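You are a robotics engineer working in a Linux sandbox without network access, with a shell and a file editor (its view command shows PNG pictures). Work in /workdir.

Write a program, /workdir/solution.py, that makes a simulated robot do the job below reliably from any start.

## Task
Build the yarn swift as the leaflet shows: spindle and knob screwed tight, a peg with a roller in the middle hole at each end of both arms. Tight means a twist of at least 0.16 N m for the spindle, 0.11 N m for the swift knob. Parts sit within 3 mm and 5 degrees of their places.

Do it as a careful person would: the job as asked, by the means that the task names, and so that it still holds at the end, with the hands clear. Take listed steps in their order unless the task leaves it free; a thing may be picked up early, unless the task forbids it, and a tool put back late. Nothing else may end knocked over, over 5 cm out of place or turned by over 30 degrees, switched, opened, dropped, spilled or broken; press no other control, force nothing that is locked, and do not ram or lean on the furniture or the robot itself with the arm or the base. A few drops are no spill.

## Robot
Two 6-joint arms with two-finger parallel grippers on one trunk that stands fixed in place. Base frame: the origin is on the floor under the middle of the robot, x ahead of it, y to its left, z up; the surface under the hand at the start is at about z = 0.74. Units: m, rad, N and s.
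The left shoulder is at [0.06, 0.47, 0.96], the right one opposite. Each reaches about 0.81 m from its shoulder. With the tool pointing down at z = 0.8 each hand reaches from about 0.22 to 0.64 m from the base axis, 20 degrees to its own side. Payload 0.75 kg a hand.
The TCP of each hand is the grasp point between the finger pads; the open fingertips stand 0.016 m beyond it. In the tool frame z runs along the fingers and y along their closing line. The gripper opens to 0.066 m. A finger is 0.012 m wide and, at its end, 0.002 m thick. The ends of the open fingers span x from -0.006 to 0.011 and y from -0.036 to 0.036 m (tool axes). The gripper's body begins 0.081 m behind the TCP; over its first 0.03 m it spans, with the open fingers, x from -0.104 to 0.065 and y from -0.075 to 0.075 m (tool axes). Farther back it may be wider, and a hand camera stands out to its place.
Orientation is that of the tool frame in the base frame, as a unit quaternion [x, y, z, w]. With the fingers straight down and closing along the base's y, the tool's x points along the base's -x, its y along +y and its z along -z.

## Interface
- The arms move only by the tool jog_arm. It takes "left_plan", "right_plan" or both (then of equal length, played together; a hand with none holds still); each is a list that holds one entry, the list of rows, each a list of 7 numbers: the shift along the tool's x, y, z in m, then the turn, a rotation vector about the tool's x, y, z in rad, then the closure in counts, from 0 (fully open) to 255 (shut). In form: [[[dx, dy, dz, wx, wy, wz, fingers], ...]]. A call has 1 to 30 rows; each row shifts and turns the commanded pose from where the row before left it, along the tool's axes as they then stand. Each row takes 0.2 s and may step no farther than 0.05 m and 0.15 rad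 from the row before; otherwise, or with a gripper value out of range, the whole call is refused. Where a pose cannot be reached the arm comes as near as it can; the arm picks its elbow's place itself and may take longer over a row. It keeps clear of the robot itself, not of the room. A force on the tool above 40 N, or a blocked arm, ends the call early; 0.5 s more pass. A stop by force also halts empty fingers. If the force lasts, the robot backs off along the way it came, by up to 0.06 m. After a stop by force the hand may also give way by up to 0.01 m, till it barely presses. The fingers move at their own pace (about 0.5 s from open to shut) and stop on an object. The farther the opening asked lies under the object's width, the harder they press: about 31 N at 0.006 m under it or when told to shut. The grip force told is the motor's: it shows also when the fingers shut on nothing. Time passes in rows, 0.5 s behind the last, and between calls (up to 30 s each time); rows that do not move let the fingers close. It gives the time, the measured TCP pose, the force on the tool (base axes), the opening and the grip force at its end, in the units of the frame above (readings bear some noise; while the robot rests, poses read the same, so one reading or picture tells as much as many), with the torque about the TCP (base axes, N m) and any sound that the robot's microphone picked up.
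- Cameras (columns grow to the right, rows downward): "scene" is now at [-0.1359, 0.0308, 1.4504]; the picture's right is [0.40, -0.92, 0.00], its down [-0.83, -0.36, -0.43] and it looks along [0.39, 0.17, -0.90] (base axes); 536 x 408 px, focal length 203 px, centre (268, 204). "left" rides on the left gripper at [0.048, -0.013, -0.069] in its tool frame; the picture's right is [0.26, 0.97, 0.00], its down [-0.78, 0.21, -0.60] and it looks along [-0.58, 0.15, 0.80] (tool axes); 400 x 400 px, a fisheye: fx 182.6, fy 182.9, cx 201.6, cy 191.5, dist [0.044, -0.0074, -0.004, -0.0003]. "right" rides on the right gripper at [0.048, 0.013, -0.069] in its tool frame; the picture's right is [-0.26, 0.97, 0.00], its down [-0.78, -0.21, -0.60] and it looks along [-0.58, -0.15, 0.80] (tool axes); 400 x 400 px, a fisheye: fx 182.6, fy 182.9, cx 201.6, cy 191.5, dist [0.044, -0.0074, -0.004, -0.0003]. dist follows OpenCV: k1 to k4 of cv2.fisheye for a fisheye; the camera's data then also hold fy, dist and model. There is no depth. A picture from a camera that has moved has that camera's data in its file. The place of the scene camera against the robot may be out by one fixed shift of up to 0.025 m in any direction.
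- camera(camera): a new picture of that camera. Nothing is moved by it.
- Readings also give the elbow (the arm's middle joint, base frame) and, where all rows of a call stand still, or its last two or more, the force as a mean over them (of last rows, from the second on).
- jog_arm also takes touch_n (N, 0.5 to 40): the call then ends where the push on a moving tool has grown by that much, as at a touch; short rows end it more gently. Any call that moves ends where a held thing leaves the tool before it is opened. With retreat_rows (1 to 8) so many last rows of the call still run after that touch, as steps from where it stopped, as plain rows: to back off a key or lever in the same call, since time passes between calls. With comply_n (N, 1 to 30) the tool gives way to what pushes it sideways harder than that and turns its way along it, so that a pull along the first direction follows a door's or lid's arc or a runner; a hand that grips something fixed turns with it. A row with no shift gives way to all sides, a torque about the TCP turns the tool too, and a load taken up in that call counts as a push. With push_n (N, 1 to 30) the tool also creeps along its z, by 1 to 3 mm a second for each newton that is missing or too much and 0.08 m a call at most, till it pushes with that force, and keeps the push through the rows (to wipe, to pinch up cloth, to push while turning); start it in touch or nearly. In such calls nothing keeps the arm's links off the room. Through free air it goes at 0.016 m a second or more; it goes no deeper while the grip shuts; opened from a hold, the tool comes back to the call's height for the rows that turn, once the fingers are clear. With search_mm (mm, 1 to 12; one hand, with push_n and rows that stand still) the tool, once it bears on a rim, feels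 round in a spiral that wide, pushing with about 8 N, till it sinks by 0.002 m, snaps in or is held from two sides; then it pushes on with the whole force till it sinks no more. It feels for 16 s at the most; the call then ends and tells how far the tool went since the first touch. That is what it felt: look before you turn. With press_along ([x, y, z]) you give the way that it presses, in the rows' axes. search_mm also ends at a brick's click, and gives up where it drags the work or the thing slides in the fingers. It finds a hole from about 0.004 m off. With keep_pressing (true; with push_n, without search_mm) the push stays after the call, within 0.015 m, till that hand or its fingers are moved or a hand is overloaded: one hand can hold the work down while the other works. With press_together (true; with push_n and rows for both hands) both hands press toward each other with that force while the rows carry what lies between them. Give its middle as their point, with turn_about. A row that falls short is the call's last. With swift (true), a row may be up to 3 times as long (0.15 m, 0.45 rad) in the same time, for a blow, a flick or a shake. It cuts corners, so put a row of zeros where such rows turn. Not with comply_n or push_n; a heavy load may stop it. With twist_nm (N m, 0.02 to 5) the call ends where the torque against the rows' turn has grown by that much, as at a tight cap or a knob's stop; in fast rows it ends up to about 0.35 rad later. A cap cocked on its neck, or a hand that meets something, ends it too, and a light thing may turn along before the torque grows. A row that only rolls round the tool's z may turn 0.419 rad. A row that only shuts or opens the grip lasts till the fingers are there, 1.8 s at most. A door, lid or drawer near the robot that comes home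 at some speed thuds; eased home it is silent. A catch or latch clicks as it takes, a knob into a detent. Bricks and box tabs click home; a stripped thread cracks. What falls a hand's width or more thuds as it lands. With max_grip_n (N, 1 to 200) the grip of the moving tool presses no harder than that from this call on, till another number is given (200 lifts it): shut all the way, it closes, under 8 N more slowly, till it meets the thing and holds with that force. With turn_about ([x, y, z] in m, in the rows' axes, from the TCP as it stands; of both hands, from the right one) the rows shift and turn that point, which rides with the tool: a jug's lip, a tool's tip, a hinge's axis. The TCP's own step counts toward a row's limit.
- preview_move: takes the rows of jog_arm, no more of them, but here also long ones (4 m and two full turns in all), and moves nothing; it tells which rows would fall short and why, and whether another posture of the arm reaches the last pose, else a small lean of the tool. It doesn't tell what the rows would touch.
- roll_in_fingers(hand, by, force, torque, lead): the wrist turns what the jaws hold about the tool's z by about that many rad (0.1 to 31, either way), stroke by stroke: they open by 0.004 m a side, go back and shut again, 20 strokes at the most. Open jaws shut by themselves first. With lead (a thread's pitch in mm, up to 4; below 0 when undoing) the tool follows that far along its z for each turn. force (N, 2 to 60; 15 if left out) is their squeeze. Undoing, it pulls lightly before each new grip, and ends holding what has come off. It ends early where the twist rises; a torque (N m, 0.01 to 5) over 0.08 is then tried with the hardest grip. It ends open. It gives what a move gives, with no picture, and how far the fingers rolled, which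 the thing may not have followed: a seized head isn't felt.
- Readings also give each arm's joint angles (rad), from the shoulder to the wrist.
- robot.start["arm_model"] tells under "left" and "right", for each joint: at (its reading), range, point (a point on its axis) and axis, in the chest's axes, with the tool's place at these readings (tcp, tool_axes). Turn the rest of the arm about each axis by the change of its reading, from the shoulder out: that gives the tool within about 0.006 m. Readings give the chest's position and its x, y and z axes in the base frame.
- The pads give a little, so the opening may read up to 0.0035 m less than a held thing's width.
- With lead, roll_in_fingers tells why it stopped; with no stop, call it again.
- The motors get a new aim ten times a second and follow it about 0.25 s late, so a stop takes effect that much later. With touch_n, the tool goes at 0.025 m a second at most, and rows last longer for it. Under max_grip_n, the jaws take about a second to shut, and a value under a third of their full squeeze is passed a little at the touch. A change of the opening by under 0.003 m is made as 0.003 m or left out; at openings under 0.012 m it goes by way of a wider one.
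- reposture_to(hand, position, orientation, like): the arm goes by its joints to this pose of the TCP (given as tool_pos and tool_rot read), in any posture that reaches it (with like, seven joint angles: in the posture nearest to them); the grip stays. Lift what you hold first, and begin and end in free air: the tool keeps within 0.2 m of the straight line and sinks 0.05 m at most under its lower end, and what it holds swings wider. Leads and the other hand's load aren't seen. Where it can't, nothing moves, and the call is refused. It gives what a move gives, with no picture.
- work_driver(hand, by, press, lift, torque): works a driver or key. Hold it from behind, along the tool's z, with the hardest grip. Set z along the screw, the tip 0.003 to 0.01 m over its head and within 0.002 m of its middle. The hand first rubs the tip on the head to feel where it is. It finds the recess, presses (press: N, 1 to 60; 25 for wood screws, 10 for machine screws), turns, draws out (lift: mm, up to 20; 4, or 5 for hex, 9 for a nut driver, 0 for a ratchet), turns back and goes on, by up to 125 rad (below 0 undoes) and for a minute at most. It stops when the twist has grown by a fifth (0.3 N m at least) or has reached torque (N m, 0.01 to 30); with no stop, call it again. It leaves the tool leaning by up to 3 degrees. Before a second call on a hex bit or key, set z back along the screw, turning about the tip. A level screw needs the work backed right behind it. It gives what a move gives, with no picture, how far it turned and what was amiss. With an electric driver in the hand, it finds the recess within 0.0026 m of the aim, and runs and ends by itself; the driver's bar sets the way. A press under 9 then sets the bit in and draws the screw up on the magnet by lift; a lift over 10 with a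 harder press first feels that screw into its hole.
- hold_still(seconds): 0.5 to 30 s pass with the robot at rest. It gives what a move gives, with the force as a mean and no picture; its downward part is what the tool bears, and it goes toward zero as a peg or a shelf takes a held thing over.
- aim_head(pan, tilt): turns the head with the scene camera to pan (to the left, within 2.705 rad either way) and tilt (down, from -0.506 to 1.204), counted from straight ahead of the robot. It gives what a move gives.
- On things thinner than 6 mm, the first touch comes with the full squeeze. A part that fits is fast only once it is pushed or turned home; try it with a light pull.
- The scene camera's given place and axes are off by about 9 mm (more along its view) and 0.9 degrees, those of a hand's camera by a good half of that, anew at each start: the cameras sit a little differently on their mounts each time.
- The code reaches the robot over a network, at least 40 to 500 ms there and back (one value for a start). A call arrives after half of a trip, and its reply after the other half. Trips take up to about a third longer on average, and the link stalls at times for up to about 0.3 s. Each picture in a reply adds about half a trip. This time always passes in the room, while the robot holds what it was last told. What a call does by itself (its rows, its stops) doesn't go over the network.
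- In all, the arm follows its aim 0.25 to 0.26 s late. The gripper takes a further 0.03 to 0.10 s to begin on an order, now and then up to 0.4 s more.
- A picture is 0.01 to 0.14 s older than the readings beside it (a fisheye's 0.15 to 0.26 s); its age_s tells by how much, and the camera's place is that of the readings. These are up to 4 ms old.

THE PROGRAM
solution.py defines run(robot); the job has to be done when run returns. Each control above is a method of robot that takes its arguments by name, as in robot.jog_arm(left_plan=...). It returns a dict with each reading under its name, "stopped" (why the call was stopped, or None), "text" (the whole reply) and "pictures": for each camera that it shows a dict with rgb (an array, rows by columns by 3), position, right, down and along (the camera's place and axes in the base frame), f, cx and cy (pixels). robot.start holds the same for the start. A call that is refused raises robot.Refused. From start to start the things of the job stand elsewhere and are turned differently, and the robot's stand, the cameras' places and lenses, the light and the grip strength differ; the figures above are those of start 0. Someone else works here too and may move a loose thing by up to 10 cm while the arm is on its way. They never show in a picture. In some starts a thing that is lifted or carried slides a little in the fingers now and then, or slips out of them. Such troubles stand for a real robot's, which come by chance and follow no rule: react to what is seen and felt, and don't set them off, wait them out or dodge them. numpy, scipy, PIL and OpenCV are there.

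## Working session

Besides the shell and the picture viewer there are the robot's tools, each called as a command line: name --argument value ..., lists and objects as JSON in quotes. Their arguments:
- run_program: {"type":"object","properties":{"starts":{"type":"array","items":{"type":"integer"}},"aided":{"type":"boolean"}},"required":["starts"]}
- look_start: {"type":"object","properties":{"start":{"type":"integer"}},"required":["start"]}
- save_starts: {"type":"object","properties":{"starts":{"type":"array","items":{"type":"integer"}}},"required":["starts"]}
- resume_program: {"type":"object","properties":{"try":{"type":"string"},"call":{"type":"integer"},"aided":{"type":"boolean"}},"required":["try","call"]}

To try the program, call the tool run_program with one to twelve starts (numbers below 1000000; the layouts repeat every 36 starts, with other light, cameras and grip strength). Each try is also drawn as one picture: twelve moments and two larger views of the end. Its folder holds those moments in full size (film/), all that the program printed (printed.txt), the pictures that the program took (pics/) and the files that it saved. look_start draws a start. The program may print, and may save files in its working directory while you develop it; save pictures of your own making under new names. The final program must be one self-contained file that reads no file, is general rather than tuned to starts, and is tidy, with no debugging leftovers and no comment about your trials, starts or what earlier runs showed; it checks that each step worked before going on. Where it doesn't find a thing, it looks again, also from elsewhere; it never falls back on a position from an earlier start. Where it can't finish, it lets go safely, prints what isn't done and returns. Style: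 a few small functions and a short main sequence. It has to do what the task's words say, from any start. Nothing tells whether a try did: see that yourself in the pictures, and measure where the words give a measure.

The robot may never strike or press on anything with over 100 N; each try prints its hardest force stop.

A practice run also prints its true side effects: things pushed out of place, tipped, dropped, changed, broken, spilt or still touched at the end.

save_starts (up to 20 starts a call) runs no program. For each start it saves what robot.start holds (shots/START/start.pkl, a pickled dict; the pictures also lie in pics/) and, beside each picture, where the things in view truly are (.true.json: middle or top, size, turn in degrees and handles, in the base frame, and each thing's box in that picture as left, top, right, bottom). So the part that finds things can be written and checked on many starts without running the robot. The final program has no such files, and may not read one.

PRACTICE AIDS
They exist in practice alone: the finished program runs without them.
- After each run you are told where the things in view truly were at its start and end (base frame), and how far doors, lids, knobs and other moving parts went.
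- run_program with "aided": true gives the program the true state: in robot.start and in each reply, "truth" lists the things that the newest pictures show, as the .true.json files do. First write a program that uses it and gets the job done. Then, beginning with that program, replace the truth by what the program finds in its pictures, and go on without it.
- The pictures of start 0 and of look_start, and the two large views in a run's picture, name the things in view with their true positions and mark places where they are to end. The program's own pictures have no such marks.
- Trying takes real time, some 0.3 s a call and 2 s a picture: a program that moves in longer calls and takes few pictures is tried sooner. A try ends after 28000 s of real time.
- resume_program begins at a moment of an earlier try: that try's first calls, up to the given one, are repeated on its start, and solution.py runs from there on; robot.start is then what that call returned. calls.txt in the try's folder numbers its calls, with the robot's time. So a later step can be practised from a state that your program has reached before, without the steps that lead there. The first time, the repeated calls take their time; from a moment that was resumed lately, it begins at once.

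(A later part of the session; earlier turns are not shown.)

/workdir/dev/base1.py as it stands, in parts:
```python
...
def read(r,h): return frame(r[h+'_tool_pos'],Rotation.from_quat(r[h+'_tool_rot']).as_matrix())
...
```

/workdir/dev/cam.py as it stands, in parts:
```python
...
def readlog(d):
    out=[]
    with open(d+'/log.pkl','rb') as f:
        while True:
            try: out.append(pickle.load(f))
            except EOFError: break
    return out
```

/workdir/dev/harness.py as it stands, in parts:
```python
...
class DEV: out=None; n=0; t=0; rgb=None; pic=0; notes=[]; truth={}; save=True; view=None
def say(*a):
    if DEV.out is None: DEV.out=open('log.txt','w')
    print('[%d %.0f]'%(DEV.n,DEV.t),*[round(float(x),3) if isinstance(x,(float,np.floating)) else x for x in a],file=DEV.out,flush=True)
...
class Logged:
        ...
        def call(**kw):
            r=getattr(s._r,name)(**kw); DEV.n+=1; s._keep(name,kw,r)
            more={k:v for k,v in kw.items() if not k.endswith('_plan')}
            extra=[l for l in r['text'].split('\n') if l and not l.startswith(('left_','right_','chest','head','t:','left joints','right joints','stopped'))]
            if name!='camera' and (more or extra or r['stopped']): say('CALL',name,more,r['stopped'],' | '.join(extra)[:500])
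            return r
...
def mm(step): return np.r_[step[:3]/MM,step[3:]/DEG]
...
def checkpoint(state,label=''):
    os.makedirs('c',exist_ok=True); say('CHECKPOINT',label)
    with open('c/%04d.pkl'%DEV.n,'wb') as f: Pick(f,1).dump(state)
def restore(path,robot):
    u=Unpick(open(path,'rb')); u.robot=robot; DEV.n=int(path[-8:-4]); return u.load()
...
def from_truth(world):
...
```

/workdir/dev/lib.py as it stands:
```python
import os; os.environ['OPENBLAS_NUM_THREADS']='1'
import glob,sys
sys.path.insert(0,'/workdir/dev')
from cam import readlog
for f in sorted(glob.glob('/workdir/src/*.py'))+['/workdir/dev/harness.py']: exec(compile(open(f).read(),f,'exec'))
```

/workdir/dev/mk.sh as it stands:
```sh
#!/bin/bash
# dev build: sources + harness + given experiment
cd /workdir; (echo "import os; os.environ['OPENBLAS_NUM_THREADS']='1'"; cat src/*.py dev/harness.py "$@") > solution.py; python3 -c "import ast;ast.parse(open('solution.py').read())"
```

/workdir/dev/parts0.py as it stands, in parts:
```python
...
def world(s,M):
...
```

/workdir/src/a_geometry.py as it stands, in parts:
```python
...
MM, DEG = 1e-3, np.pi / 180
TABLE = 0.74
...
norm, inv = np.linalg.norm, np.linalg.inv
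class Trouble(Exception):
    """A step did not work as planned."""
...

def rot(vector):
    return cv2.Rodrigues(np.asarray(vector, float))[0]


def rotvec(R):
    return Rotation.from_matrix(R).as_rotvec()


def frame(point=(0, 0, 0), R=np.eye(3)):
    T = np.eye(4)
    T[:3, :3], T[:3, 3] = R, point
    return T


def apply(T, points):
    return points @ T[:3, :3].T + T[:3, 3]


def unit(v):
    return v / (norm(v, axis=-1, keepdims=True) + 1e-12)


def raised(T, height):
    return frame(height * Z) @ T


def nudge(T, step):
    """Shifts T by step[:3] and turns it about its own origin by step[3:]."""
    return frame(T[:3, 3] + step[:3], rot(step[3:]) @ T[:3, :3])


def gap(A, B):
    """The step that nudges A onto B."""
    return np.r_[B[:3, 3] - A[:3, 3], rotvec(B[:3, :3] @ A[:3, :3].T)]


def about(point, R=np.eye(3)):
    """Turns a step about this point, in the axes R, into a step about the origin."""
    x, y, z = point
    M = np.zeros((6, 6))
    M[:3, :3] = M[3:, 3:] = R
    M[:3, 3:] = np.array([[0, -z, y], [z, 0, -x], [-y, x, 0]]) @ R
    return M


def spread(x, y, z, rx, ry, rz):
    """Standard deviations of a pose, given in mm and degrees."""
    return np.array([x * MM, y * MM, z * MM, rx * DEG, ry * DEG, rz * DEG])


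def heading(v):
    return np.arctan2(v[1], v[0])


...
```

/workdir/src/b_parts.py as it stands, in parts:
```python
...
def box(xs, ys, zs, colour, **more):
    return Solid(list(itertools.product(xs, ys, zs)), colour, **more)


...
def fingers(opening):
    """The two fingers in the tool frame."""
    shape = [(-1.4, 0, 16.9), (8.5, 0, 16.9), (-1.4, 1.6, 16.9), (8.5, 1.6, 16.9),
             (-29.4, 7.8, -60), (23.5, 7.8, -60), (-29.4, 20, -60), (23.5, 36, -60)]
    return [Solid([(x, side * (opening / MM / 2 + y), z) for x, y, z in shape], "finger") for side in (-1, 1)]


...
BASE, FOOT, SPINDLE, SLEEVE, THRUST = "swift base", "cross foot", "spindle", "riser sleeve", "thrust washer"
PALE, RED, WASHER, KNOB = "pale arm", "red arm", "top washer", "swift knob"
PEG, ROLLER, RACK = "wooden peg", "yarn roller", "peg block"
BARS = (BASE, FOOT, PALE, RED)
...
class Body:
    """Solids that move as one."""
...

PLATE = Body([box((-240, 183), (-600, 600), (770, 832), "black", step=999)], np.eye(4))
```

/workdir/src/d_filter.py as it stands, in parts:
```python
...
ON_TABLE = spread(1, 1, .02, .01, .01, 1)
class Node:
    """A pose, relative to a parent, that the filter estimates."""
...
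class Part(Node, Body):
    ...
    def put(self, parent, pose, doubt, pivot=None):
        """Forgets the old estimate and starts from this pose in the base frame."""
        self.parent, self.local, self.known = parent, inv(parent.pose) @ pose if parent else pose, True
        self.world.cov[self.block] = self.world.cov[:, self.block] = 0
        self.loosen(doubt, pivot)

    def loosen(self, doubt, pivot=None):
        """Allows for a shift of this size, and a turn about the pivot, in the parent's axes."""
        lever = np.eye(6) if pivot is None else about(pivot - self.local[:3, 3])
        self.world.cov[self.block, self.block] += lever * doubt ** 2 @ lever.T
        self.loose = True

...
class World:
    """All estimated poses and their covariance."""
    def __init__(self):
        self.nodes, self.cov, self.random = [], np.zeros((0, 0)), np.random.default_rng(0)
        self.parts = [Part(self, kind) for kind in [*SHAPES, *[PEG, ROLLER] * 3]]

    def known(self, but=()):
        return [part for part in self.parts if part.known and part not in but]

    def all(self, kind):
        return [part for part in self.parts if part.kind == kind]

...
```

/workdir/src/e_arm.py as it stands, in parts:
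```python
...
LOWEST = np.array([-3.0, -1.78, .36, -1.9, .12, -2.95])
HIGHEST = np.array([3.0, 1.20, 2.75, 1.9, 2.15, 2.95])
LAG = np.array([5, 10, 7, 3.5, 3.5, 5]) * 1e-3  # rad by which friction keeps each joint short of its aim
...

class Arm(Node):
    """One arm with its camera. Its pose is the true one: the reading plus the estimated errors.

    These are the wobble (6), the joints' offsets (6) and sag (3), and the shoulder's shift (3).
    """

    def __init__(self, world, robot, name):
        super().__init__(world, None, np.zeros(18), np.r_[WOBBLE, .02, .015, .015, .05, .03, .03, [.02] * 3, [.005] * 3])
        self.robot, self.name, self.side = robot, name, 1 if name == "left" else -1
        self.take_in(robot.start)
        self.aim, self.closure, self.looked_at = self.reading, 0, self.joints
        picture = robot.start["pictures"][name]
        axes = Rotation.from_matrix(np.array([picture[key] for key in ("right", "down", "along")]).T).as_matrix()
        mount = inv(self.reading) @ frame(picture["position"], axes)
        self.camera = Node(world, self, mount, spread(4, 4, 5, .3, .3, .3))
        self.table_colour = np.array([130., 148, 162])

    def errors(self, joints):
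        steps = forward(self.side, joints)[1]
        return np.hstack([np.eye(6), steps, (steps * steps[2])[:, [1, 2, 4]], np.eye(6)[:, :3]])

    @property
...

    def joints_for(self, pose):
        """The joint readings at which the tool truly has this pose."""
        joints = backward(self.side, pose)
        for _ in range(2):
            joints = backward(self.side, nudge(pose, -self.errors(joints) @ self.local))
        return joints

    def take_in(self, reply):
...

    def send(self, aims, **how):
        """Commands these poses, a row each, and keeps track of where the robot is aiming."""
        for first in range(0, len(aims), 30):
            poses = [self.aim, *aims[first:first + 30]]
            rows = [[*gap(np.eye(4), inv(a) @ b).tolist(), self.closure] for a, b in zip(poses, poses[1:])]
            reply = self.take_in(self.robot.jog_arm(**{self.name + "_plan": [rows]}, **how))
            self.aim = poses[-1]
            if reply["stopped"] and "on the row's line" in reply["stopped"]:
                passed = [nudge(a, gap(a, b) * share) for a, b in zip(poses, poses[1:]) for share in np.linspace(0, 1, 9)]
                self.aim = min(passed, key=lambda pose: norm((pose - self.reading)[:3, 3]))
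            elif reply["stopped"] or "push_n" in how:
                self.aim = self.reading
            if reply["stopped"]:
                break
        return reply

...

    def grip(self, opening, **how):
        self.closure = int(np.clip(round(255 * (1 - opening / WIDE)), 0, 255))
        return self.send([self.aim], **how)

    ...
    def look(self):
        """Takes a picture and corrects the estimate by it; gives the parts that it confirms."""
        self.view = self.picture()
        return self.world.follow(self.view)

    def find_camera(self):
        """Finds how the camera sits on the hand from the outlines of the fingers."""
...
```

View /workdir/view/map1.png

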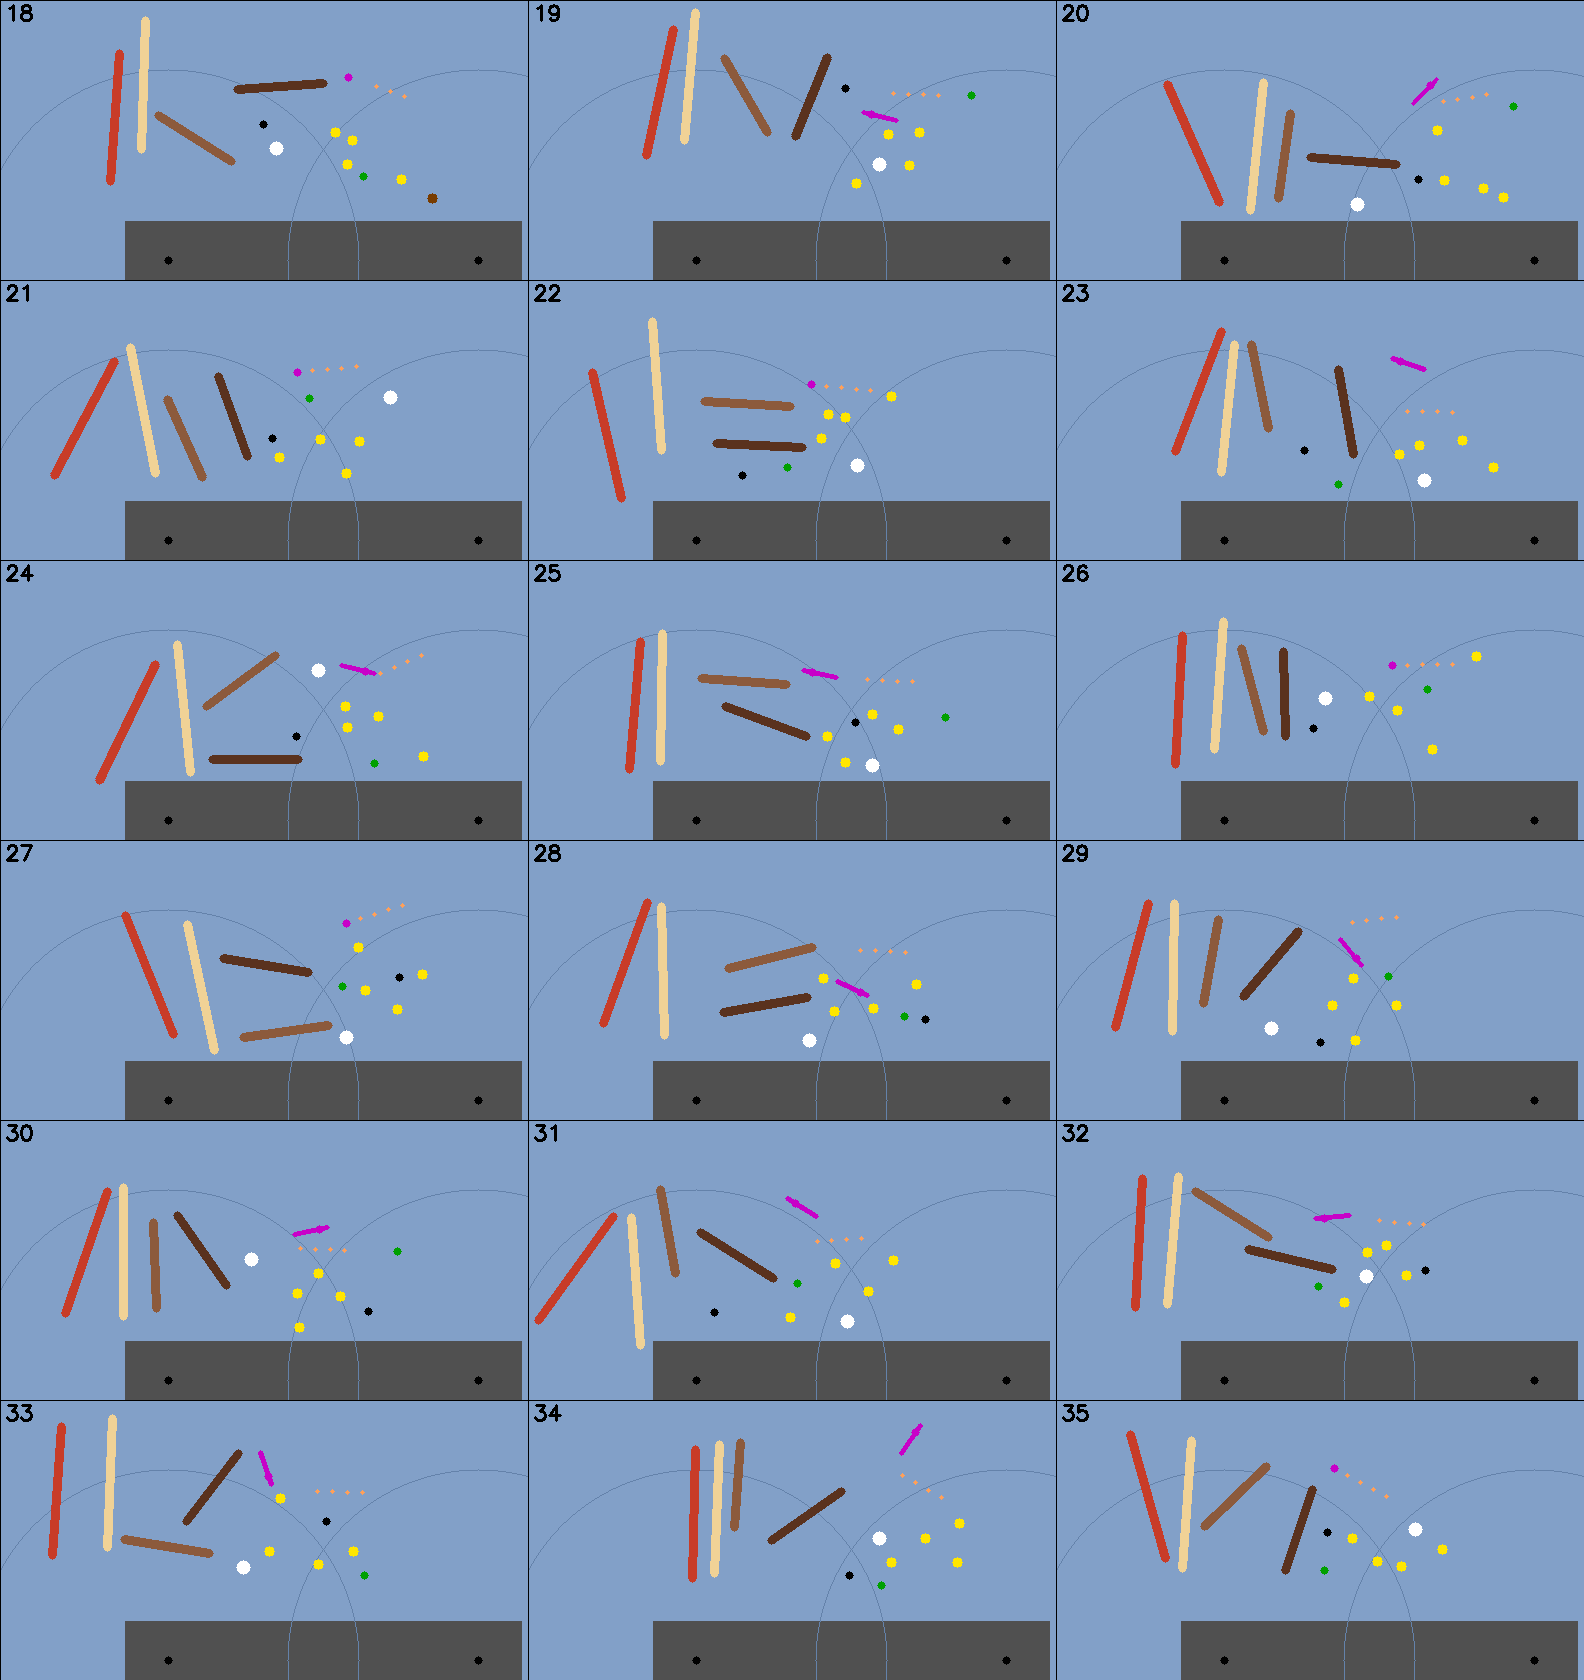

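```bash
cd /workdir; cat dev/ed.py; git init -q 2>/dev/null; printf 'runs\nshots\npics\nview\nstart0\n*.pkl\n__pycache__\n' > .gitignore; git add -A >/dev/null 2>&1; git -c user.name=a -c user.email=a@b commit -qm "state before planner" ; git log --oneline | head -2
python3 - <<'E'
import re
p='/workdir/src/a_geometry.py'; s=open(p).read()
a=s.index('def rot(vector)'); b=s.index('def about(')
s=s[:a]+'''def rot(vector):
    """The rotation matrix for a rotation vector; like its neighbours it also takes stacks."""
    return Rotation.from_rotvec(np.reshape(vector, (-1, 3))).as_matrix().reshape(*np.shape(vector), 3)


def frame(point=(0, 0, 0), R=np.eye(3)):
    T = np.zeros((*np.broadcast_shapes(np.shape(point)[:-1], R.shape[:-2]), 4, 4))
    T[..., :3, :3], T[..., :3, 3], T[..., 3, 3] = R, point, 1
    return T


def turned(axis, angle):
    return frame(R=rot(np.multiply.outer(angle, axis)))


def apply(T, points):
    return points @ T[..., :3, :3].swapaxes(-1, -2) + (T[..., None, :3, 3] if T.ndim > 2 else T[:3, 3])


def unit(v):
    return v / (norm(v, axis=-1, keepdims=True) + 1e-12)


def raised(T, height):
    return frame(np.multiply.outer(height, Z)) @ T


def nudge(T, step):
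    """Shifts T by step[:3] and turns it about its own origin by step[3:]."""
    return frame(T[..., :3, 3] + step[..., :3], rot(step[..., 3:]) @ T[..., :3, :3])


def gap(A, B):
    """The step that nudges A onto B."""
    return np.r_[B[:3, 3] - A[:3, 3], Rotation.from_matrix(B[:3, :3] @ A[:3, :3].T).as_rotvec()]


def between(A, B, pace):
    """Poses from just after A to B, at most pace (and three times as many rad) apart."""
    step = gap(A, B)
    count = int(max(norm(step[:3]), norm(step[3:]) / 3) / pace) + 1
    return nudge(A, np.outer(np.arange(1, count + 1) / count, step))


'''+s[b:]
open(p,'w').write(s)

p='/workdir/src/e_arm.py'; s=open(p).read()
a=s.index('LAG ='); b=s.index('class Arm')
s=s[:a]+'''LAG = np.array([4.5, 8, 5, 3, 3, 5]) * 1e-3  # rad by which friction keeps each joint short of its aim
RUN_UP = np.array([24, 40, 30, 24, 26, 32]) * 1e-3  # rad that bring each joint to a steady slide
STIFFNESS = np.array([170, 200, 220, 30, 80, 10])  # N m / rad
WOBBLE = spread(1.2, 1.2, .8, .25, .25, .6)  # the part of the tool's error that changes from pose to pose
WIDE = .066


def shoulder(side):
    return np.array([.06, .47 * side, .96])


def forward(side, joints):
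    """The tool's pose, and its step for a turn of each joint."""
    links = ((0, 0, 0), (.0595, 0, .3), (0, 0, .3), (0, 0, 0), (0, 0, 0), (0, 0, .1998))
    T, axes, pivots = frame(shoulder(side)), [], []
    for angle, axis, link in zip(np.moveaxis(joints, -1, 0), (-side * Z, Y, Y, -side * Z, Y, -side * Z), links):
        T = T @ turned(axis, angle)
        axes.append(T[..., :3, :3] @ axis)
        pivots.append(T[..., :3, 3])
        T = T @ frame(link)
    return T, np.moveaxis(np.concatenate([np.cross(axes, T[..., :3, 3] - np.array(pivots)), axes], -1), 0, -1)


def backward(side, T):
    """The joint angles for a pose of the tool, whether or not the joints go so far."""
    x, y, z = np.moveaxis(T[..., :3, 3] - .1998 * T[..., :3, 2] - shoulder(side), -1, 0)
    upper, crook = np.hypot(.0595, .3), np.arctan2(.0595, .3)
    bend = np.arccos(np.clip((x * x + y * y + z * z - upper ** 2 - .09) / (.6 * upper), -1, 1))
    swing = np.arctan2(y, x)
    lean = np.arctan2(np.hypot(x, y), z) - np.arctan2(.3 * np.sin(bend), upper + .3 * np.cos(bend))
    M = np.moveaxis(turned(Y, -lean - bend) @ turned(Z, -swing) @ T, (-2, -1), (0, 1))
    return np.stack([-side * swing, lean - crook, bend + crook, -side * np.arctan2(M[1, 2], M[0, 2]),
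                     np.arccos(np.clip(M[2, 2], -1, 1)), -side * np.arctan2(M[2, 1], -M[2, 0])], -1)


def leeway(joints):
    """How far the nearest joint is from its limit."""
    return np.minimum(joints - LOWEST, HIGHEST - joints).min(-1)


'''+s[b:]
s=s.replace('''        self.aim, self.closure, self.looked_at = self.reading, 0, self.joints
''','''        self.aim, self.closure, self.looked_at = self.reading, 0, self.joints
        self.aim_known, self.sag, self.lead = False, np.array([0, -.015, -.005, 0, 0, 0]), np.zeros(6)
''')
s=s.replace('''        return np.hstack([np.eye(6), steps, (steps * steps[2])[:, [1, 2, 4]], np.eye(6)[:, :3]])
''','''        same = np.broadcast_to(np.eye(6), steps.shape)
        return np.concatenate([same, steps, (steps * steps[..., 2:3, :])[..., [1, 2, 4]], same[..., :3]], -1)

    @property
    def load(self):
        return next((part for part in self.world.parts if part.parent is self), None)
''')
a=s.index('    def send('); b=s.index('    def grip(')
s=s[:a]+'''    def call(self, control, **how):
        """Uses one of the robot's own routines, which leave it aiming about where it is."""
        reply = self.take_in(getattr(self.robot, control)(hand=self.name, **how))
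        self.aim, self.aim_known = self.reading, False
        return reply

    def send(self, aims, **how):
        """Commands these poses, a row each, and keeps track of where the robot is aiming."""
        for first in range(0, len(aims), 30):
            poses = [self.aim, *aims[first:first + 30]]
            rows = [[*gap(np.eye(4), inv(a) @ b).tolist(), self.closure] for a, b in zip(poses, poses[1:])]
            reply = self.take_in(self.robot.jog_arm(**{self.name + "_plan": [rows]}, **how))
            self.aim = poses[-1]
            if reply["stopped"]:
                self.aim, self.aim_known = self.reading, False
                raise Trouble(reply["stopped"])
        return reply

    def regain_aim(self):
        """Tells the robot, in free air, to aim just where it is thought to."""
        if not self.aim_known:
            joints = self.joints.clip(LOWEST + .1, HIGHEST - .1)
            pose = forward(self.side, joints)[0]
            self.call("reposture_to", position=pose[:3, 3].tolist(), like=np.insert(joints, 2, 0).tolist(),
                      orientation=Rotation.from_matrix(pose[:3, :3]).as_quat().tolist())
            self.aim, self.aim_known = pose, True

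    def run(self, way):
        """Goes through these joint angles, aiming off by what sag and friction will take."""
        aims = [self.aim]
        for last, joints in zip([self.joints, *way], way):
            self.lead = np.clip(self.lead + 2 * (joints - last), -LAG, LAG)
            aim = forward(self.side, np.clip(joints + self.sag + self.lead, LOWEST, HIGHEST))[0]
            aims += list(between(aims[-1], aim, .048))
        return self.send(aims[1:])

    def line(self, pose, pace=.02):
        """Moves straight to a pose, by at most pace a row."""
        return self.run(self.joints_for(between(self.pose, pose, pace)))

    def approach(self, pose, trust=.7):
        """Comes down on a pose in free air, always in the same way, and learns from what is amiss."""
        joints, above = self.joints_for(raised(pose, [0, .005]))
        run_up = RUN_UP * np.where([0, 1, 1, 0, 1, 0], np.sign(above - joints), [1, 0, 0, -1, 0, 1])
        self.run(joints + np.outer([1, 1, .8, .6, .45, .3, .15, 0], run_up))
        say('approach', mm(gap(pose, self.pose)))  #dev
        self.sag += trust * np.clip(joints - self.joints, -.02, .02)

'''+s[b:]
open(p,'w').write(s)
E
cat > src/f_plan.py <<'E'
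# ---------------------------------------------------------------- room to move

CELL, CORNER, GRID = 2 * MM, np.array([-.1, -.9]), (1050, 550)
DOWN = turned(Y, np.pi)


def cells(points):
    return ((points[..., :2] - CORNER) / CELL).round().astype(int).clip(0, np.array(GRID[::-1]) - 1)


def disc(radius):
    return cv2.getStructuringElement(cv2.MORPH_ELLIPSE, (2 * round(radius / CELL) + 1,) * 2)


def heights_of(bodies):
    """A map of how high these bodies stand."""
    heights = np.full(GRID, TABLE, np.float32)
    solids = [apply(body.pose, solid.corners) for body in bodies for solid in body.solids]
    for corners in sorted(solids, key=lambda corners: corners[:, 2].max()):
        cv2.fillConvexPoly(heights, cv2.convexHull(cells(corners).astype(np.int32)), corners[:, 2].max())
    return heights


class Relief:
    """The heights of all that stands in the way of a hand."""

    def __init__(self, world, but=()):
        self.widened = {0: np.maximum(world.backdrop, heights_of([PLATE, MOUNTS, *world.known(but)]))}

    def room(self, points, margin):
        """How far the lowest of these points is above all that stands within the margin."""
        if margin not in self.widened:
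            self.widened[margin] = cv2.dilate(self.widened[0], disc(margin))
        column, row = np.moveaxis(cells(points), -1, 0)
        return (points[..., 2] - self.widened[margin][row, column]).min(-1)


def lattice(low, high, spacing):
    counts = np.ceil(np.subtract(high, low) / spacing).astype(int) + 1
    return np.array(list(itertools.product(*map(np.linspace, low, high, counts))))


def finger_points(opening):
    ends = np.array([solid.corners for solid in fingers(opening)]).reshape(2, 2, 2, 2, 3)
    along, across = np.array([0, .06, .13, .2, .3, .42, .55, .7, .85, 1, 1.15]), np.linspace(0, 1, 5)
    return np.einsum("ai,bj,faybk->fyijk", [1 - along, along], [1 - across, across], ends).reshape(-1, 3)


HOUSING = np.vstack([lattice((-104, -75, -81), (65, 75, -81), 22), lattice((-104, -75, -150), (65, 75, -115), 45),
                     lattice((35, -28, -66), (62, 28, -66), 28), lattice((-45, -45, -240), (45, 45, -190), 45)]) * MM


def travel(arm, goal):
    """Takes the hand up, over all that is in the way, and down to a pose."""
    load, start = arm.load, arm.pose
    relief, points = Relief(arm.world, but=[load]), np.vstack([HOUSING, finger_points(arm.opening)[::4]])
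    if load:
        points = np.vstack([points, apply(load.local, lattice(load.low, load.high, .03))])
    for level, bow in itertools.product(np.arange(.78, 1.1, .02), (0, -.06, .06, -.12)):
        tops = [raised(pose, max(0, level - pose[2, 3])) for pose in (start, goal)]
        first, last = arm.joints_for(np.array(tops)).clip(LOWEST, HIGHEST)
        middle = backward(arm.side, frame(bow * X) @ forward(arm.side, (first + last) / 2)[0])
        share = np.linspace(0, 1, int(max(abs(last - first).max() / .12, norm(gap(*tops)[:3]) / .03)) + 2)[:, None]
        across = (first + share * (last - first) + share * (1 - share) * (4 * middle - 2 * (first + last))).clip(LOWEST, HIGHEST)
        if relief.room(apply(arm.pose_at(across), points), .02).min() > .018:
            up, down = between(start, tops[0], .025), between(tops[1], goal, .025)
            return arm.run(np.vstack([arm.joints_for(up), across[1:], arm.joints_for(down)]).clip(LOWEST, HIGHEST))
    raise Trouble("no free way for the hand")


# ---------------------------------------------------------------- choosing grasps

# Where the pads take a part (along its length, and height), how far the fingertips go beyond, and its width there.
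HOLDS = {kind: np.array(hold) * MM for kind, hold in {
    **dict.fromkeys(BARS, (28, 10, 5, 28)), SPINDLE: (0, 26, 6, 28), SLEEVE: (0, 10, 6, 26), THRUST: (0, 5, 4, 44),
    WASHER: (0, 5, 4, 26), KNOB: (0, 9, 6, 34), PEG: (0, 58, 7, 10), ROLLER: (0, 49, 9, 32)}.items()}
TIP = np.array([3.5, 0, 16.9]) * MM
PITCHES = np.array([0, *[sign * angle for angle in (10, 20, 28, 35, 45, 55, 65, 78, 90, 102, 115, 125, 135, 150, 165)
                         for sign in (1, -1)], 180]) * DEG
NEVER = 1e3


def twins(part, pose):
    """The poses in which the part looks and fits the same."""
    if part.kind in BARS:
        return pose @ turned(Z, [0, np.pi])
    level = np.arctan2(pose[2, 1], pose[2, 0]) if abs(pose[2, 2]) < .7 else 0
    poses = pose @ turned(Z, level + np.arange(24) * 15 * DEG)
    return poses if part.kind in (SPINDLE, KNOB) else np.vstack([poses, poses @ raised(DOWN, part.high[2])])


def tool_on(part, poses, pitch):
    """The tool's poses for holding a part, drawn back so that the fingertips clear the table."""
    along, height, bite, width = HOLDS[part.kind]
    tools = poses @ frame((along, 0, height)) @ turned(Y, pitch) @ DOWN @ frame(bite * Z - TIP)
    tips = np.vstack([solid.corners[:4] for solid in fingers(width + 10 * MM)])
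    low = (TABLE + MM - apply(tools, tips)[..., 2].min(-1)) / np.maximum(-tools[..., 2, 2], .1)
    return tools @ frame(np.multiply.outer(low.clip(0, bite), -Z))


def strain(arm, tools, opening, relief):
    """How awkward these poses of the tool are: tilted, near a joint's limit or close to things."""
    cost, some = np.full(tools.shape[:-2], NEVER), tools[..., 2, 2] < -.3
    some[some] = leeway(backward(arm.side, tools[some])) > -.1
    if some.any():
        tools = tools[some]
        joints = arm.joints_for(tools)
        tips, housing = apply(tools, finger_points(opening)), apply(tools, HOUSING)
        free = np.minimum(leeway(joints), (joints[:, 2] - LOWEST[2]) / 2.5)
        possible = (free > .06) & (relief.room(tips, 2 * MM) > 0) & (relief.room(housing, 10 * MM) > 3 * MM)
        cost[some] = np.where(possible, 2 * np.arccos(-tools[:, 2, 2].clip(-1, 1)) ** 2 + 4 * (.3 - free).clip(0)
                              + .03 * joints[:, 5] ** 2 + .6 * (relief.room(tips, 6 * MM) < 0)
                              + .3 * (relief.room(tips, 10 * MM) < 0) + .6 * (relief.room(housing, .02) < .012), NEVER)
    return cost


def holds(part, pose, relief):
    """The strain of holding a part in this pose, for each arm, pitch of the fingers and twin pose."""
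    tools = tool_on(part, twins(part, pose), PITCHES[:, None])
    return np.array([strain(arm, tools, HOLDS[part.kind][3] + 14 * MM, relief) for arm in part.world.arms])


def resting(part, spot, yaw=0., lying=False):
    """The pose of a part that stands or lies on the table with its middle over this spot."""
    pose = turned(Z, yaw) @ turned(Y, (98 if part.kind == SPINDLE else 90) * DEG * lying)
    corners = apply(pose, np.vstack([solid.corners for solid in part.solids]))
    return frame([*(spot[:2] - apply(pose, (part.low + part.high) / 2)[:2]), TABLE - corners[:, 2].min()]) @ pose


def free_spots(relief, radius, wanted, count):
    """Bare places on the table, well apart, that make wanted(places) smallest."""
    spots = lattice((.24, -.45, TABLE), (.56, .6, TABLE), .01)
    space = cv2.distanceTransform((relief.widened[0] < TABLE + MM).astype(np.uint8), cv2.DIST_L2, 5) * CELL
    space = space[tuple(cells(spots).T[::-1])] - radius
    cost, found = wanted(spots) + 4 * (.04 - space).clip(0) + NEVER * (space < .012), []
    while len(found) < count and cost.min() < NEVER:
        found.append(spots[cost.argmin()])
        cost[norm(spots - found[-1], axis=1) < .07] = NEVER
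    return found


def route(part, goal, upright=False):
    """The easiest way to bring a part to a goal, if need be setting it down to change hand or grasp.

    Gives the strain and the first leg: the arm, the tool's pose on the part and where to set it down (None: the goal).
    """
    relief = Relief(part.world, but=[part])
    first, last = holds(part, part.pose, relief), holds(part, goal, relief).min(2) + NEVER * upright * (PITCHES != 0)
    stops, ends = [None], [last]
    if (first.min(2) + last).min() > 2 and part.kind not in BARS:
        lying = part.pose[2, 2] < .7
        for middle in ((.33, 0), (.36, .45), (.36, -.3))[:3 if lying else 1]:
            for spot in free_spots(relief, norm(part.high - part.low) / 2 if lying else part.high[0],
                                   lambda spots: norm((spots[:, :2] - middle) * [.5, 1], axis=1), 2 if lying else 5):
                stops += [resting(part, spot)] * (part.kind not in (SPINDLE, PEG))
                stops += [resting(part, spot, yaw, True) for yaw in np.arange(8 * lying) * np.pi / 4]
        ends += [holds(part, stop, relief).min(2) + .7 for stop in stops[1:]]
    ends = np.array(ends)
    onward = np.r_[0, [NEVER] * (len(ends) - 1)]
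    for _ in range(2):
        onward = np.minimum(onward, ((ends[:, None] + ends).min((2, 3)) + onward).min(1))
    total = first + (ends + onward[:, None, None])[..., None]
    stop, arm, pitch, twin = np.unravel_index(total.argmin(), total.shape)
    grasp = inv(part.pose) @ tool_on(part, twins(part, part.pose)[twin], PITCHES[pitch])
    say('route', part.kind, total.min(), 'stop', stop, part.world.arms[arm].name, 'pitch', PITCHES[pitch] / DEG)  #dev
    return total.min(), part.world.arms[arm], grasp, stops[stop]


E
python3 - <<'E'
import sys; sys.path.insert(0,'/workdir/dev')
def sub(p,a,b):
    p='/workdir/src/'+p; s=open(p).read(); assert s.count(a)==1,(s.count(a),a); open(p,'w').write(s.replace(a,b))
sub('b_parts.py','''step=999)], np.eye(4))
''','''step=999)], np.eye(4))
MOUNTS = Body([box((-100, 170), (y - 110, y + 110), (832, 1050), "black", step=999) for y in (-470, 470)], np.eye(4))
''')
sub('e_arm.py','''    def joints_for(self, pose):''','''    def pose_at(self, joints):
        return nudge(forward(self.side, joints)[0], self.errors(joints) @ self.local)

    def joints_for(self, pose):''')
sub('d_filter.py','''*[PEG, ROLLER] * 3]]
''','''*[PEG, ROLLER] * 3]]
        self.arms, self.backdrop = [], TABLE
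''')
sub('e_arm.py','''        self.table_colour = np.array([130., 148, 162])
''','''        self.table_colour = np.array([130., 148, 162])
        world.arms.append(self)
''')
E
cat > dev/ed.py <<'E'
def path(p): return p if p[0]=='/' else '/workdir/'+p if '/' in p else __import__('glob').glob('/workdir/src/%s*'%p)[0]
def sub(p,a,b,n=1):
    p=path(p); s=open(p).read(); assert s.count(a)==n,(s.count(a),a); open(p,'w').write(s.replace(a,b))
def span(p,a,b,new):
    p=path(p); s=open(p).read(); i=s.index(a); j=s.index(b,i+1) if b else len(s); open(p,'w').write(s[:i]+new+s[j:])
E
python3 -c "
import pickle
A=pickle.load(open('dev/allt.pkl','rb'))
for i in range(36):
    for t in A[i]:
        if t['name']=='spindle': print(i,t['centre'],t['yaw'],t['tilt'],end=' | ')
print(set(t['name'] for i in range(36) for t in A[i]))"; ls runs/007_start0 runs/007_start0/pics | head -30
```

```text
def sub(f,a,b,n=1):
    s=open(f).read(); assert s.count(a)>=1,(f,a); assert n==0 or s.count(a)==n,(f,a,s.count(a)); open(f,'w').write(s.replace(a,b))
def between(f,a,b,new):
    s=open(f).read(); i=s.index(a); j=s.index(b,i+1) if b else len(s); open(f,'w').write(s[:i]+new+s[j:])
0 [0.455, 0.045, 0.751] -1.0 98 | 1 [0.556, 0.039, 0.753] 168.0 91 | 2 [0.497, 0.067, 0.751] 62.0 98 | 3 [0.417, -0.006, 0.751] 162.0 98 | 4 [0.612, 0.119, 0.751] -68.0 98 | 5 [0.605, 0.061, 0.751] -30.0 98 | 6 [0.503, 0.054, 0.751] 34.0 98 | 7 [0.564, -0.033, 0.796] -109.0 0 | 8 [0.537, 0.129, 0.751] 147.0 98 | 9 [0.532, -0.068, 0.796] -90.0 0 | 10 [0.581, -0.046, 0.796] -88.0 0 | 11 [0.586, -0.028, 0.796] -106.0 0 | 12 [0.588, 0.078, 0.751] -5.0 98 | 13 [0.661, -0.073, 0.751] -25.0 98 | 14 [0.606, 0.05, 0.751] -1.0 98 | 15 [0.442, -0.099, 0.751] 136.0 98 | 16 [0.623, 0.058, 0.751] -77.0 98 | 17 [0.483, 0.008, 0.751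] 139.0 98 | 18 [0.615, -0.075, 0.796] -108.0 0 | 19 [0.498, -0.086, 0.751] -14.0 98 | 20 [0.573, -0.137, 0.751] -133.0 98 | 21 [0.571, 0.079, 0.796] -85.0 0 | 22 [0.532, 0.12, 0.796] -96.0 0 | 23 [0.595, -0.087, 0.751] -19.0 98 | 24 [0.519, -0.104, 0.751] 166.0 98 | 25 [0.504, 0.094, 0.751] -11.0 98 | 26 [0.531, -0.04, 0.796] -90.0 0 | 27 [0.597, -0.069, 0.796] -73.0 0 | 28 [0.399, -0.003, 0.751] 155.0 98 | 29 [0.51, 0.086, 0.751] 130.0 98 | 30 [0.514, 0.038, 0.751] -169.0 98 | 31 [0.585, 0.149, 0.751] -31.0 98 | 32 [0.555, 0.142, 0.751] 5.0 98 | 33 [0.642, 0.174, 0.751] 108.0 98 | 34 [0.731, -0.181, 0.751] -123.0 98 | 35 [0.643, 0.136, 0.796] -118.0 0 | {'cross foot', 'thrust washer', 'swift base', 'pale arm', 'swift knob', 'top washer', 'yarn roller', 'spindle', 'riser sleeve', 'red arm', 'wooden peg'}
runs/007_start0:
calls.txt
film.png
log.pkl
printed.txt
solution.pybash: git: command not found
bash: git: command not found
ls: cannot access 'runs/007_start0/pics': No such file or directory
```

```bash
cd /workdir; cat > src/h_skills.py <<'E'
# ---------------------------------------------------------------- handling a part

IN_FINGERS = spread(.5, .1, .5, .15, 1, .2)  # how far a held part may shift between two looks


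class Seat:
    """Where a part belongs on another one, or on the table; entry is the height at which they first meet."""

    def __init__(self, parent, local, entry=0.):
        self.parent, self.local, self.entry = parent, local, entry * MM

    pose = Node.pose


def facing(arm, point, yaw=0., tilt=0.):
    """A pose with the fingers down, tilted away from the shoulder."""
    away = heading(point - shoulder(arm.side))
    return frame(point) @ turned(Z, away) @ turned(Y, -tilt * DEG) @ turned(Z, yaw * DEG - away) @ DOWN


def park(arm):
    rest = facing(arm, np.array([.36, .07 + .53 * arm.side, .97]))
    if norm(gap(arm.pose, rest)[:3]) > .05:
        travel(arm, rest)


def go(arm, pose):
    """Clears the other hand away and moves this one to a pose in free air."""
    park(next(other for other in arm.world.arms if other is not arm))
    travel(arm, pose)
    arm.regain_aim()


def top_of(part):
    return max(apply(part.pose, solid.corners)[:, 2].max() for solid in part.solids)


def see(arm, part):
    if part not in arm.look():
        raise Trouble(f"the {part.kind} is not where it was thought to be")


def reach_for(arm, part, grasp):
    """Brings the open fingers down around a part."""
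    over = min(top_of(part) - apply(part.pose @ grasp, TIP)[2], .035) + .012
    go(arm, raised(part.pose @ grasp, over + .04))
    arm.grip(HOLDS[part.kind][3] + 16 * MM)
    see(arm, part)
    for trust in (1, .5):
        arm.approach(raised(part.pose @ grasp, over), trust)
    see(arm, part)
    for _ in range(4):
        arm.line(part.pose @ grasp, .005)
        miss = apply(inv(arm.pose) @ part.pose @ grasp, TIP) - TIP
        say('at grasp', miss / MM)  #dev
        if (abs(miss) < np.array([1.5, 2, 1.2]) * MM).all():
            break


def take(arm, part, grasp):
    """Grips a part and lifts it clear."""
    reach_for(arm, part, grasp)
    arm.grip(0)
    say('GRIP', part.kind, arm.opening / MM)  #dev
    off_centre = apply(inv(arm.pose) @ part.pose, HOLDS[part.kind][1] * Z if part.kind == SPINDLE else (part.low + part.high) / 2)[1]
    part.put(arm, frame(-off_centre * arm.pose[:3, 1]) @ part.pose, spread(1.2, .4, 1.2, .4, 1.5, .6), TIP)
    arm.line(raised(arm.pose, .035), .005)
    see(arm, part)


def line_up(arm, part, seat):
    """Holds the part just over its seat; gives the function for its exact place there."""
    options = twins(part, seat.pose)
    cost = strain(arm, options @ inv(part.local), arm.opening + 12 * MM, Relief(arm.world, but=[part]))
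    if cost.min() >= NEVER:
        raise Trouble(f"the {part.kind} cannot be put in place as it is held")
    twin = inv(seat.pose) @ options[cost.argmin()]

    def tool():
        return seat.pose @ twin @ inv(part.local)

    go(arm, raised(tool(), seat.entry + .035))
    for attempt in range(7):
        part.loosen(IN_FINGERS * (3 if attempt == 0 else 1), TIP)
        see(arm, part)
        miss = gap(seat.pose, part.pose @ inv(twin))
        say('LINE UP', mm(miss))  #dev
        if attempt > 1 and norm(miss[:2]) < (.5 + .12 * attempt) * MM or attempt and not seat.parent:
            break
        arm.approach(raised(tool(), seat.entry + (.012 if attempt == 0 else .004)), 1 / min(attempt + 1, 3))
    return tool()


def sink(arm, part, tool, push):
    """Lowers the held part until the tool has this pose, feeling around wherever it catches."""
    def height():
        return apply(arm.pose, TIP)[2] - apply(tool, TIP)[2]

    caught = 0
    while caught < 4:
        before = height()
        aim = raised(tool, max(before - 9 * MM, -MM))
        if caught:
            turns = np.arange(1, 25) * np.pi / 4
            radius = np.sin(turns / 6) * (1 + caught) * MM
            stir = np.c_[np.cos(turns), np.sin(turns), np.zeros((24, 3)), 8 * np.sin(turns * .6)] * radius[:, None]
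            arm.run(arm.joints_for(nudge(raised(tool, before), stir)), push)
        else:
            arm.line(aim, .003)
        say('sink', caught, height() / MM, mm(gap(tool, arm.pose)), arm.force)  #dev
        if height() < 1.2 * MM:
            arm.run(arm.joints_for(np.array([tool] * 3)), push)
            say('pushed', height() / MM, mm(gap(tool, arm.pose)), arm.force)  #dev
            return True
        caught = caught + 1 if before - height() < 3 * MM else 0
    return False


def let_go(arm, part, parent):
    """Opens the fingers and draws the hand up."""
    arm.line(arm.pose)
    part.put(parent, part.pose, spread(1, 1, 1, 1, 1, 1))
    arm.grip(arm.opening + 14 * MM)
    arm.line(raised(arm.pose, .04), .01)


E
python3 - <<'E'
import sys; sys.path.insert(0,'/workdir/dev')
from ed import *
span('e','    def run(','    def line(','''    def run(self, way, push=0):
        """Goes through these joint angles, aiming off by what sag, friction and a downward push will take."""
        aims, bent = [self.aim], forward(self.side, self.joints)[1][2] * push / STIFFNESS
        for row, (last, joints) in enumerate(zip([self.joints, *way], way), 1):
            self.lead = np.clip(self.lead + 2 * (joints - last), -LAG, LAG)
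            aim = np.clip(joints + self.sag + self.lead - bent * min(row / 3, 1), LOWEST, HIGHEST)
            aims += list(between(aims[-1], forward(self.side, aim)[0], .048))
        return self.send(aims[1:])

''')
E
cat > dev/x0.py <<'E'
def truth(kind):
    say('TRUTH',[(t['name'],t['centre'],t['yaw'],t['tilt']) for t in (DEV.truth if isinstance(DEV.truth,list) else sum(DEV.truth.values(),[])) if t['name'] in kind])
def begin(robot):
    world=World(); L,R=Arm(world,robot,'left'),Arm(world,robot,'right'); from_truth(world)
    for A in(R,L): A.regain_aim(); park(A)
    for A in(R,L): A.find_camera(); A.look()
    return world,L,R
def shake(world):
    for p in world.known():
        if p.kind==BASE: p.loosen(ON_TABLE*1.5)
def carry(part,seat,push=5,upright=False,keep=False):
    while 1:
        c,arm,grasp,stop=route(part,seat.pose,upright); assert c<NEVER
        take(arm,part,grasp); truth([part.kind]); s=seat if stop is None else Seat(None,stop)
        tool=line_up(arm,part,s); truth([part.kind,BASE]); checkpoint(part.world,'lined up '+part.kind)
        ok=sink(arm,part,tool,push if stop is None else 2); say('SUNK',ok)
        if stop is None and keep: return arm
        if stop is None: shake(part.world)
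        let_go(arm,part,s.parent); arm.look(); say('PLACED',part.kind,mm(gap(s.pose,part.pose))); truth([part.kind,BASE])
        if stop is None: checkpoint(part.world,'done '+part.kind); return arm
def resume(robot,path):
    world=restore('/workdir/runs/'+path,robot)
    for A in world.arms: A.take_in(robot.start)
    return (world,*world.arms)
def at(z,yaw=0,x=0): return frame([x*MM,0,z*MM])@turned(Z,yaw*DEG)
E
cat > /tmp/x.py <<'E'
def run(robot):
    robot=Logged(robot); world,L,R=begin(robot); P={p.kind:p for p in world.parts}
    carry(P[BASE],Seat(None,resting(P[BASE],np.array([.385,.22]),-20*DEG)),2)
    carry(P[FOOT],Seat(P[BASE],at(0,90),20),6)
    A=carry(P[SPINDLE],Seat(P[BASE],at(10),10),4,keep=True)
    A.look(); truth([SPINDLE,BASE]); checkpoint(world,'spindle in')
E
dev/mk.sh dev/x0.py /tmp/x.py; python3 - <<'E'
exec(open('/workdir/dev/lib.py').read())
L=readlog('/workdir/runs/010_start0'); t=L[20][2]['truth']; print(type(t),str(t)[:400])
E
```

```text
<class 'list'> [{'name': 'swift base', 'centre': [0.488, 0.389, 0.75], 'size': [0.26, 0.028, 0.02], 'yaw': 161.0, 'tilt': 0, 'foot_top_z': [0.74, 0.76]}, {'name': 'cross foot', 'centre': [0.429, 0.539, 0.75], 'size': [0.26, 0.028, 0.02], 'yaw': -8.0, 'tilt': 0, 'foot_top_z': [0.74, 0.76]}, {'name': 'riser sleeve', 'centre': [0.276, 0.362, 0.75], 'size': [0.026, 0.026, 0.02], 'yaw': -16.0, 'tilt': 0, 'foot_top_z'
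```

run_program --starts '[7]' --aided true

```text
start 7: the program crashed; ended at 38 s after 24 calls; force stops 0; side effects: none; picture: runs/013_start7/film.png
truly, at the start (base frame, m): swift base middle [0.579, 0.231, 0.75], turned -177.0 degrees; cross foot middle [0.561, 0.431, 0.75], turned -166.0 degrees; riser sleeve middle [0.294, -0.087, 0.75], turned 81.0 degrees; thrust washer middle [0.396, -0.009, 0.744], turned 87.0 degrees; pale arm middle [0.601, 0.584, 0.75], turned -5.0 degrees; red arm middle [0.543, 0.684, 0.75], turned -5.0 degrees; top washer middle [0.462, 0.03, 0.744], turned -128.0 degrees; wooden peg middle [0.549, -0.075, 0.786], turned -109.0 degrees; yarn roller middle [0.536, 0.133, 0.765], turned -127.0 degrees; wooden peg middle [0.533, -0.117, 0.786], turned -109.0 degrees; yarn roller middle [0.571, 0.05, 0.765], turned -63.0 degrees; wooden peg middle [0.518, -0.16, 0.786], turned -109.0 degrees; yarn roller middle [0.433, -0.096, 0.765], turned -88.0 degrees; wooden peg middle [0.503, -0.202, 0.786], turned -109.0 degrees; yarn roller middle [0.355, -0.106, 0.765], turned -64.0 degrees; spindle middle [0.564, -0.033, 0.796], turned -109.0 degrees
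truly, at the end (base frame, m): swift base middle [0.579, 0.231, 0.75], turned -177.0 degrees; cross foot middle [0.561, 0.431, 0.75], turned -166.0 degrees; riser sleeve middle [0.294, -0.087, 0.75], turned 81.0 degrees; thrust washer middle [0.396, -0.009, 0.744], turned 87.0 degrees; pale arm middle [0.601, 0.584, 0.75], turned -5.0 degrees; red arm middle [0.543, 0.684, 0.75], turned -5.0 degrees; top washer middle [0.462, 0.03, 0.744], turned -128.0 degrees; wooden peg middle [0.549, -0.075, 0.786], turned -109.0 degrees; yarn roller middle [0.536, 0.133, 0.765], turned -127.0 degrees; wooden peg middle [0.533, -0.117, 0.786], turned -109.0 degrees; yarn roller middle [0.571, 0.05, 0.765], turned -63.0 degrees; wooden peg middle [0.518, -0.16, 0.786], turned -109.0 degrees; yarn roller middle [0.433, -0.096, 0.765], turned -88.0 degrees; wooden peg middle [0.503, -0.202, 0.786], turned -109.0 degrees; yarn roller middle [0.355, -0.106, 0.765], turned -64.0 degrees; spindle middle [0.564, -0.033, 0.796], turned -109.0 degrees
Traceback (most recent call last):
  File "solution.py", line 1128, in run
    carry(P[BASE],Seat(None,resting(P[BASE],np.array([.385,.22]),-20*DEG)),2)
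    ~~~~~^^^^^^^^^^^^^^^^^^^^^^^^^^^^^^^^^^^^^^^^^^^^^^^^^^^^^^^^^^^^^^^^^^^^
  File "solution.py", line 1114, in carry
    take(arm,part,grasp); truth([part.kind]); s=seat if stop is None else Seat(None,stop)
    ~~~~^^^^^^^^^^^^^^^^
  File "solution.py", line 963, in take
    reach_for(arm, part, grasp)
    ~~~~~~~~~^^^^^^^^^^^^^^^^^^
  File "solution.py", line 949, in reach_for
    see(arm, part)
    ~~~^^^^^^^^^^^
  File "solution.py", line 941, in see
    raise Trouble(f"the {part.kind} is not where it was thought to be")
<run_path>.Trouble: the swift base is not where it was thought to be
```

```bash
cd /workdir; cat > dev/lg <<'E'
#!/bin/bash
# lg run start [grep -v pattern] 
d=/workdir/runs/$(printf %03d $1)_start$2; grep -v "wobble\|reposture_to\|${3:-SEEN}" $d/log.txt | cut -c1-${W:-220}; tail -n 6 $d/printed.txt
E
chmod +x dev/lg; dev/lg 13 7
```

```text
[20 25] route swift base 0.212 stop 0 left pitch 0.0
  File "solution.py", line 949, in reach_for
    see(arm, part)
    ~~~^^^^^^^^^^^
  File "solution.py", line 941, in see
    raise Trouble(f"the {part.kind} is not where it was thought to be")
<run_path>.Trouble: the swift base is not where it was thought to be
```

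```bash
cd /workdir; cut -c1-250 runs/013_start7/log.txt | grep -v repost; ls runs/013_start7/o; cat dev/ov.py; python3 dev/ov.py '013*' 3 600 12 20 24
```

```text
[12 17] SEEN 
[12 17]   wobble [0. 0. 0. 0. 0. 0.] cpu 0.036
[20 25] SEEN foot:50/0.86 pale:409/0.99 red:338/0.91
[20 25]   wobble [ 0.3 -0.1  0.1  0.   0.1  0.3] cpu 0.137
[20 25] route swift base 0.212 stop 0 left pitch 0.0
[24 37] SEEN base:265/0.38 foot:28/1.00 spindle:12/0.85 roller:116/0.87 block:27/0.44 roller:108/0.86
[24 37]   wobble [-0.1  0.1  0.1  0.2  0.1  0.3] cpu 0.164
0006.jpg
0008.jpg
0010.jpg
0014.jpg
0016.jpg
0018.jpg
0020.jpg
0024.jpg
import sys,glob,cv2,numpy as np
# ov.py run cols width n n n ... [crop x0,y0,x1,y1 in source px]
d,cols,w=sys.argv[1],int(sys.argv[2]),int(sys.argv[3]); ims=[]; crop=None
d=(glob.glob('runs/'+d) or [d])[0]
for n in sys.argv[4:]:
    if ',' in n: crop=[3*int(x) for x in n.split(',')]; continue
    im=cv2.imread('%s/o/%04d.jpg'%(d,int(n)))
    if crop: im=im[crop[1]:crop[3],crop[0]:crop[2]]
    im=cv2.resize(im,(w,w*im.shape[0]//im.shape[1]),interpolation=cv2.INTER_AREA); cv2.putText(im,n,(4,22),0,.8,(0,255,255),2); ims.append(im)
while len(ims)%cols: ims.append(ims[0]*0)
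cv2.imwrite('view/a.png',np.vstack([np.hstack(ims[i:i+cols]) for i in range(0,len(ims),cols)]))[ WARN:0@0.007] global loadsave.cpp:275 findDecoder imread_('runs/013_start7/o/0012.jpg'): can't open/read file: check file path/integrity
Traceback (most recent call last):
  File "/workdir/dev/ov.py", line 9, in <module>
    im=cv2.resize(im,(w,w*im.shape[0]//im.shape[1]),interpolation=cv2.INTER_AREA); cv2.putText(im,n,(4,22),0,.8,(0,255,255),2); ims.append(im)
                          ^^^^^^^^
AttributeError: 'NoneType' object has no attribute 'shape'
```

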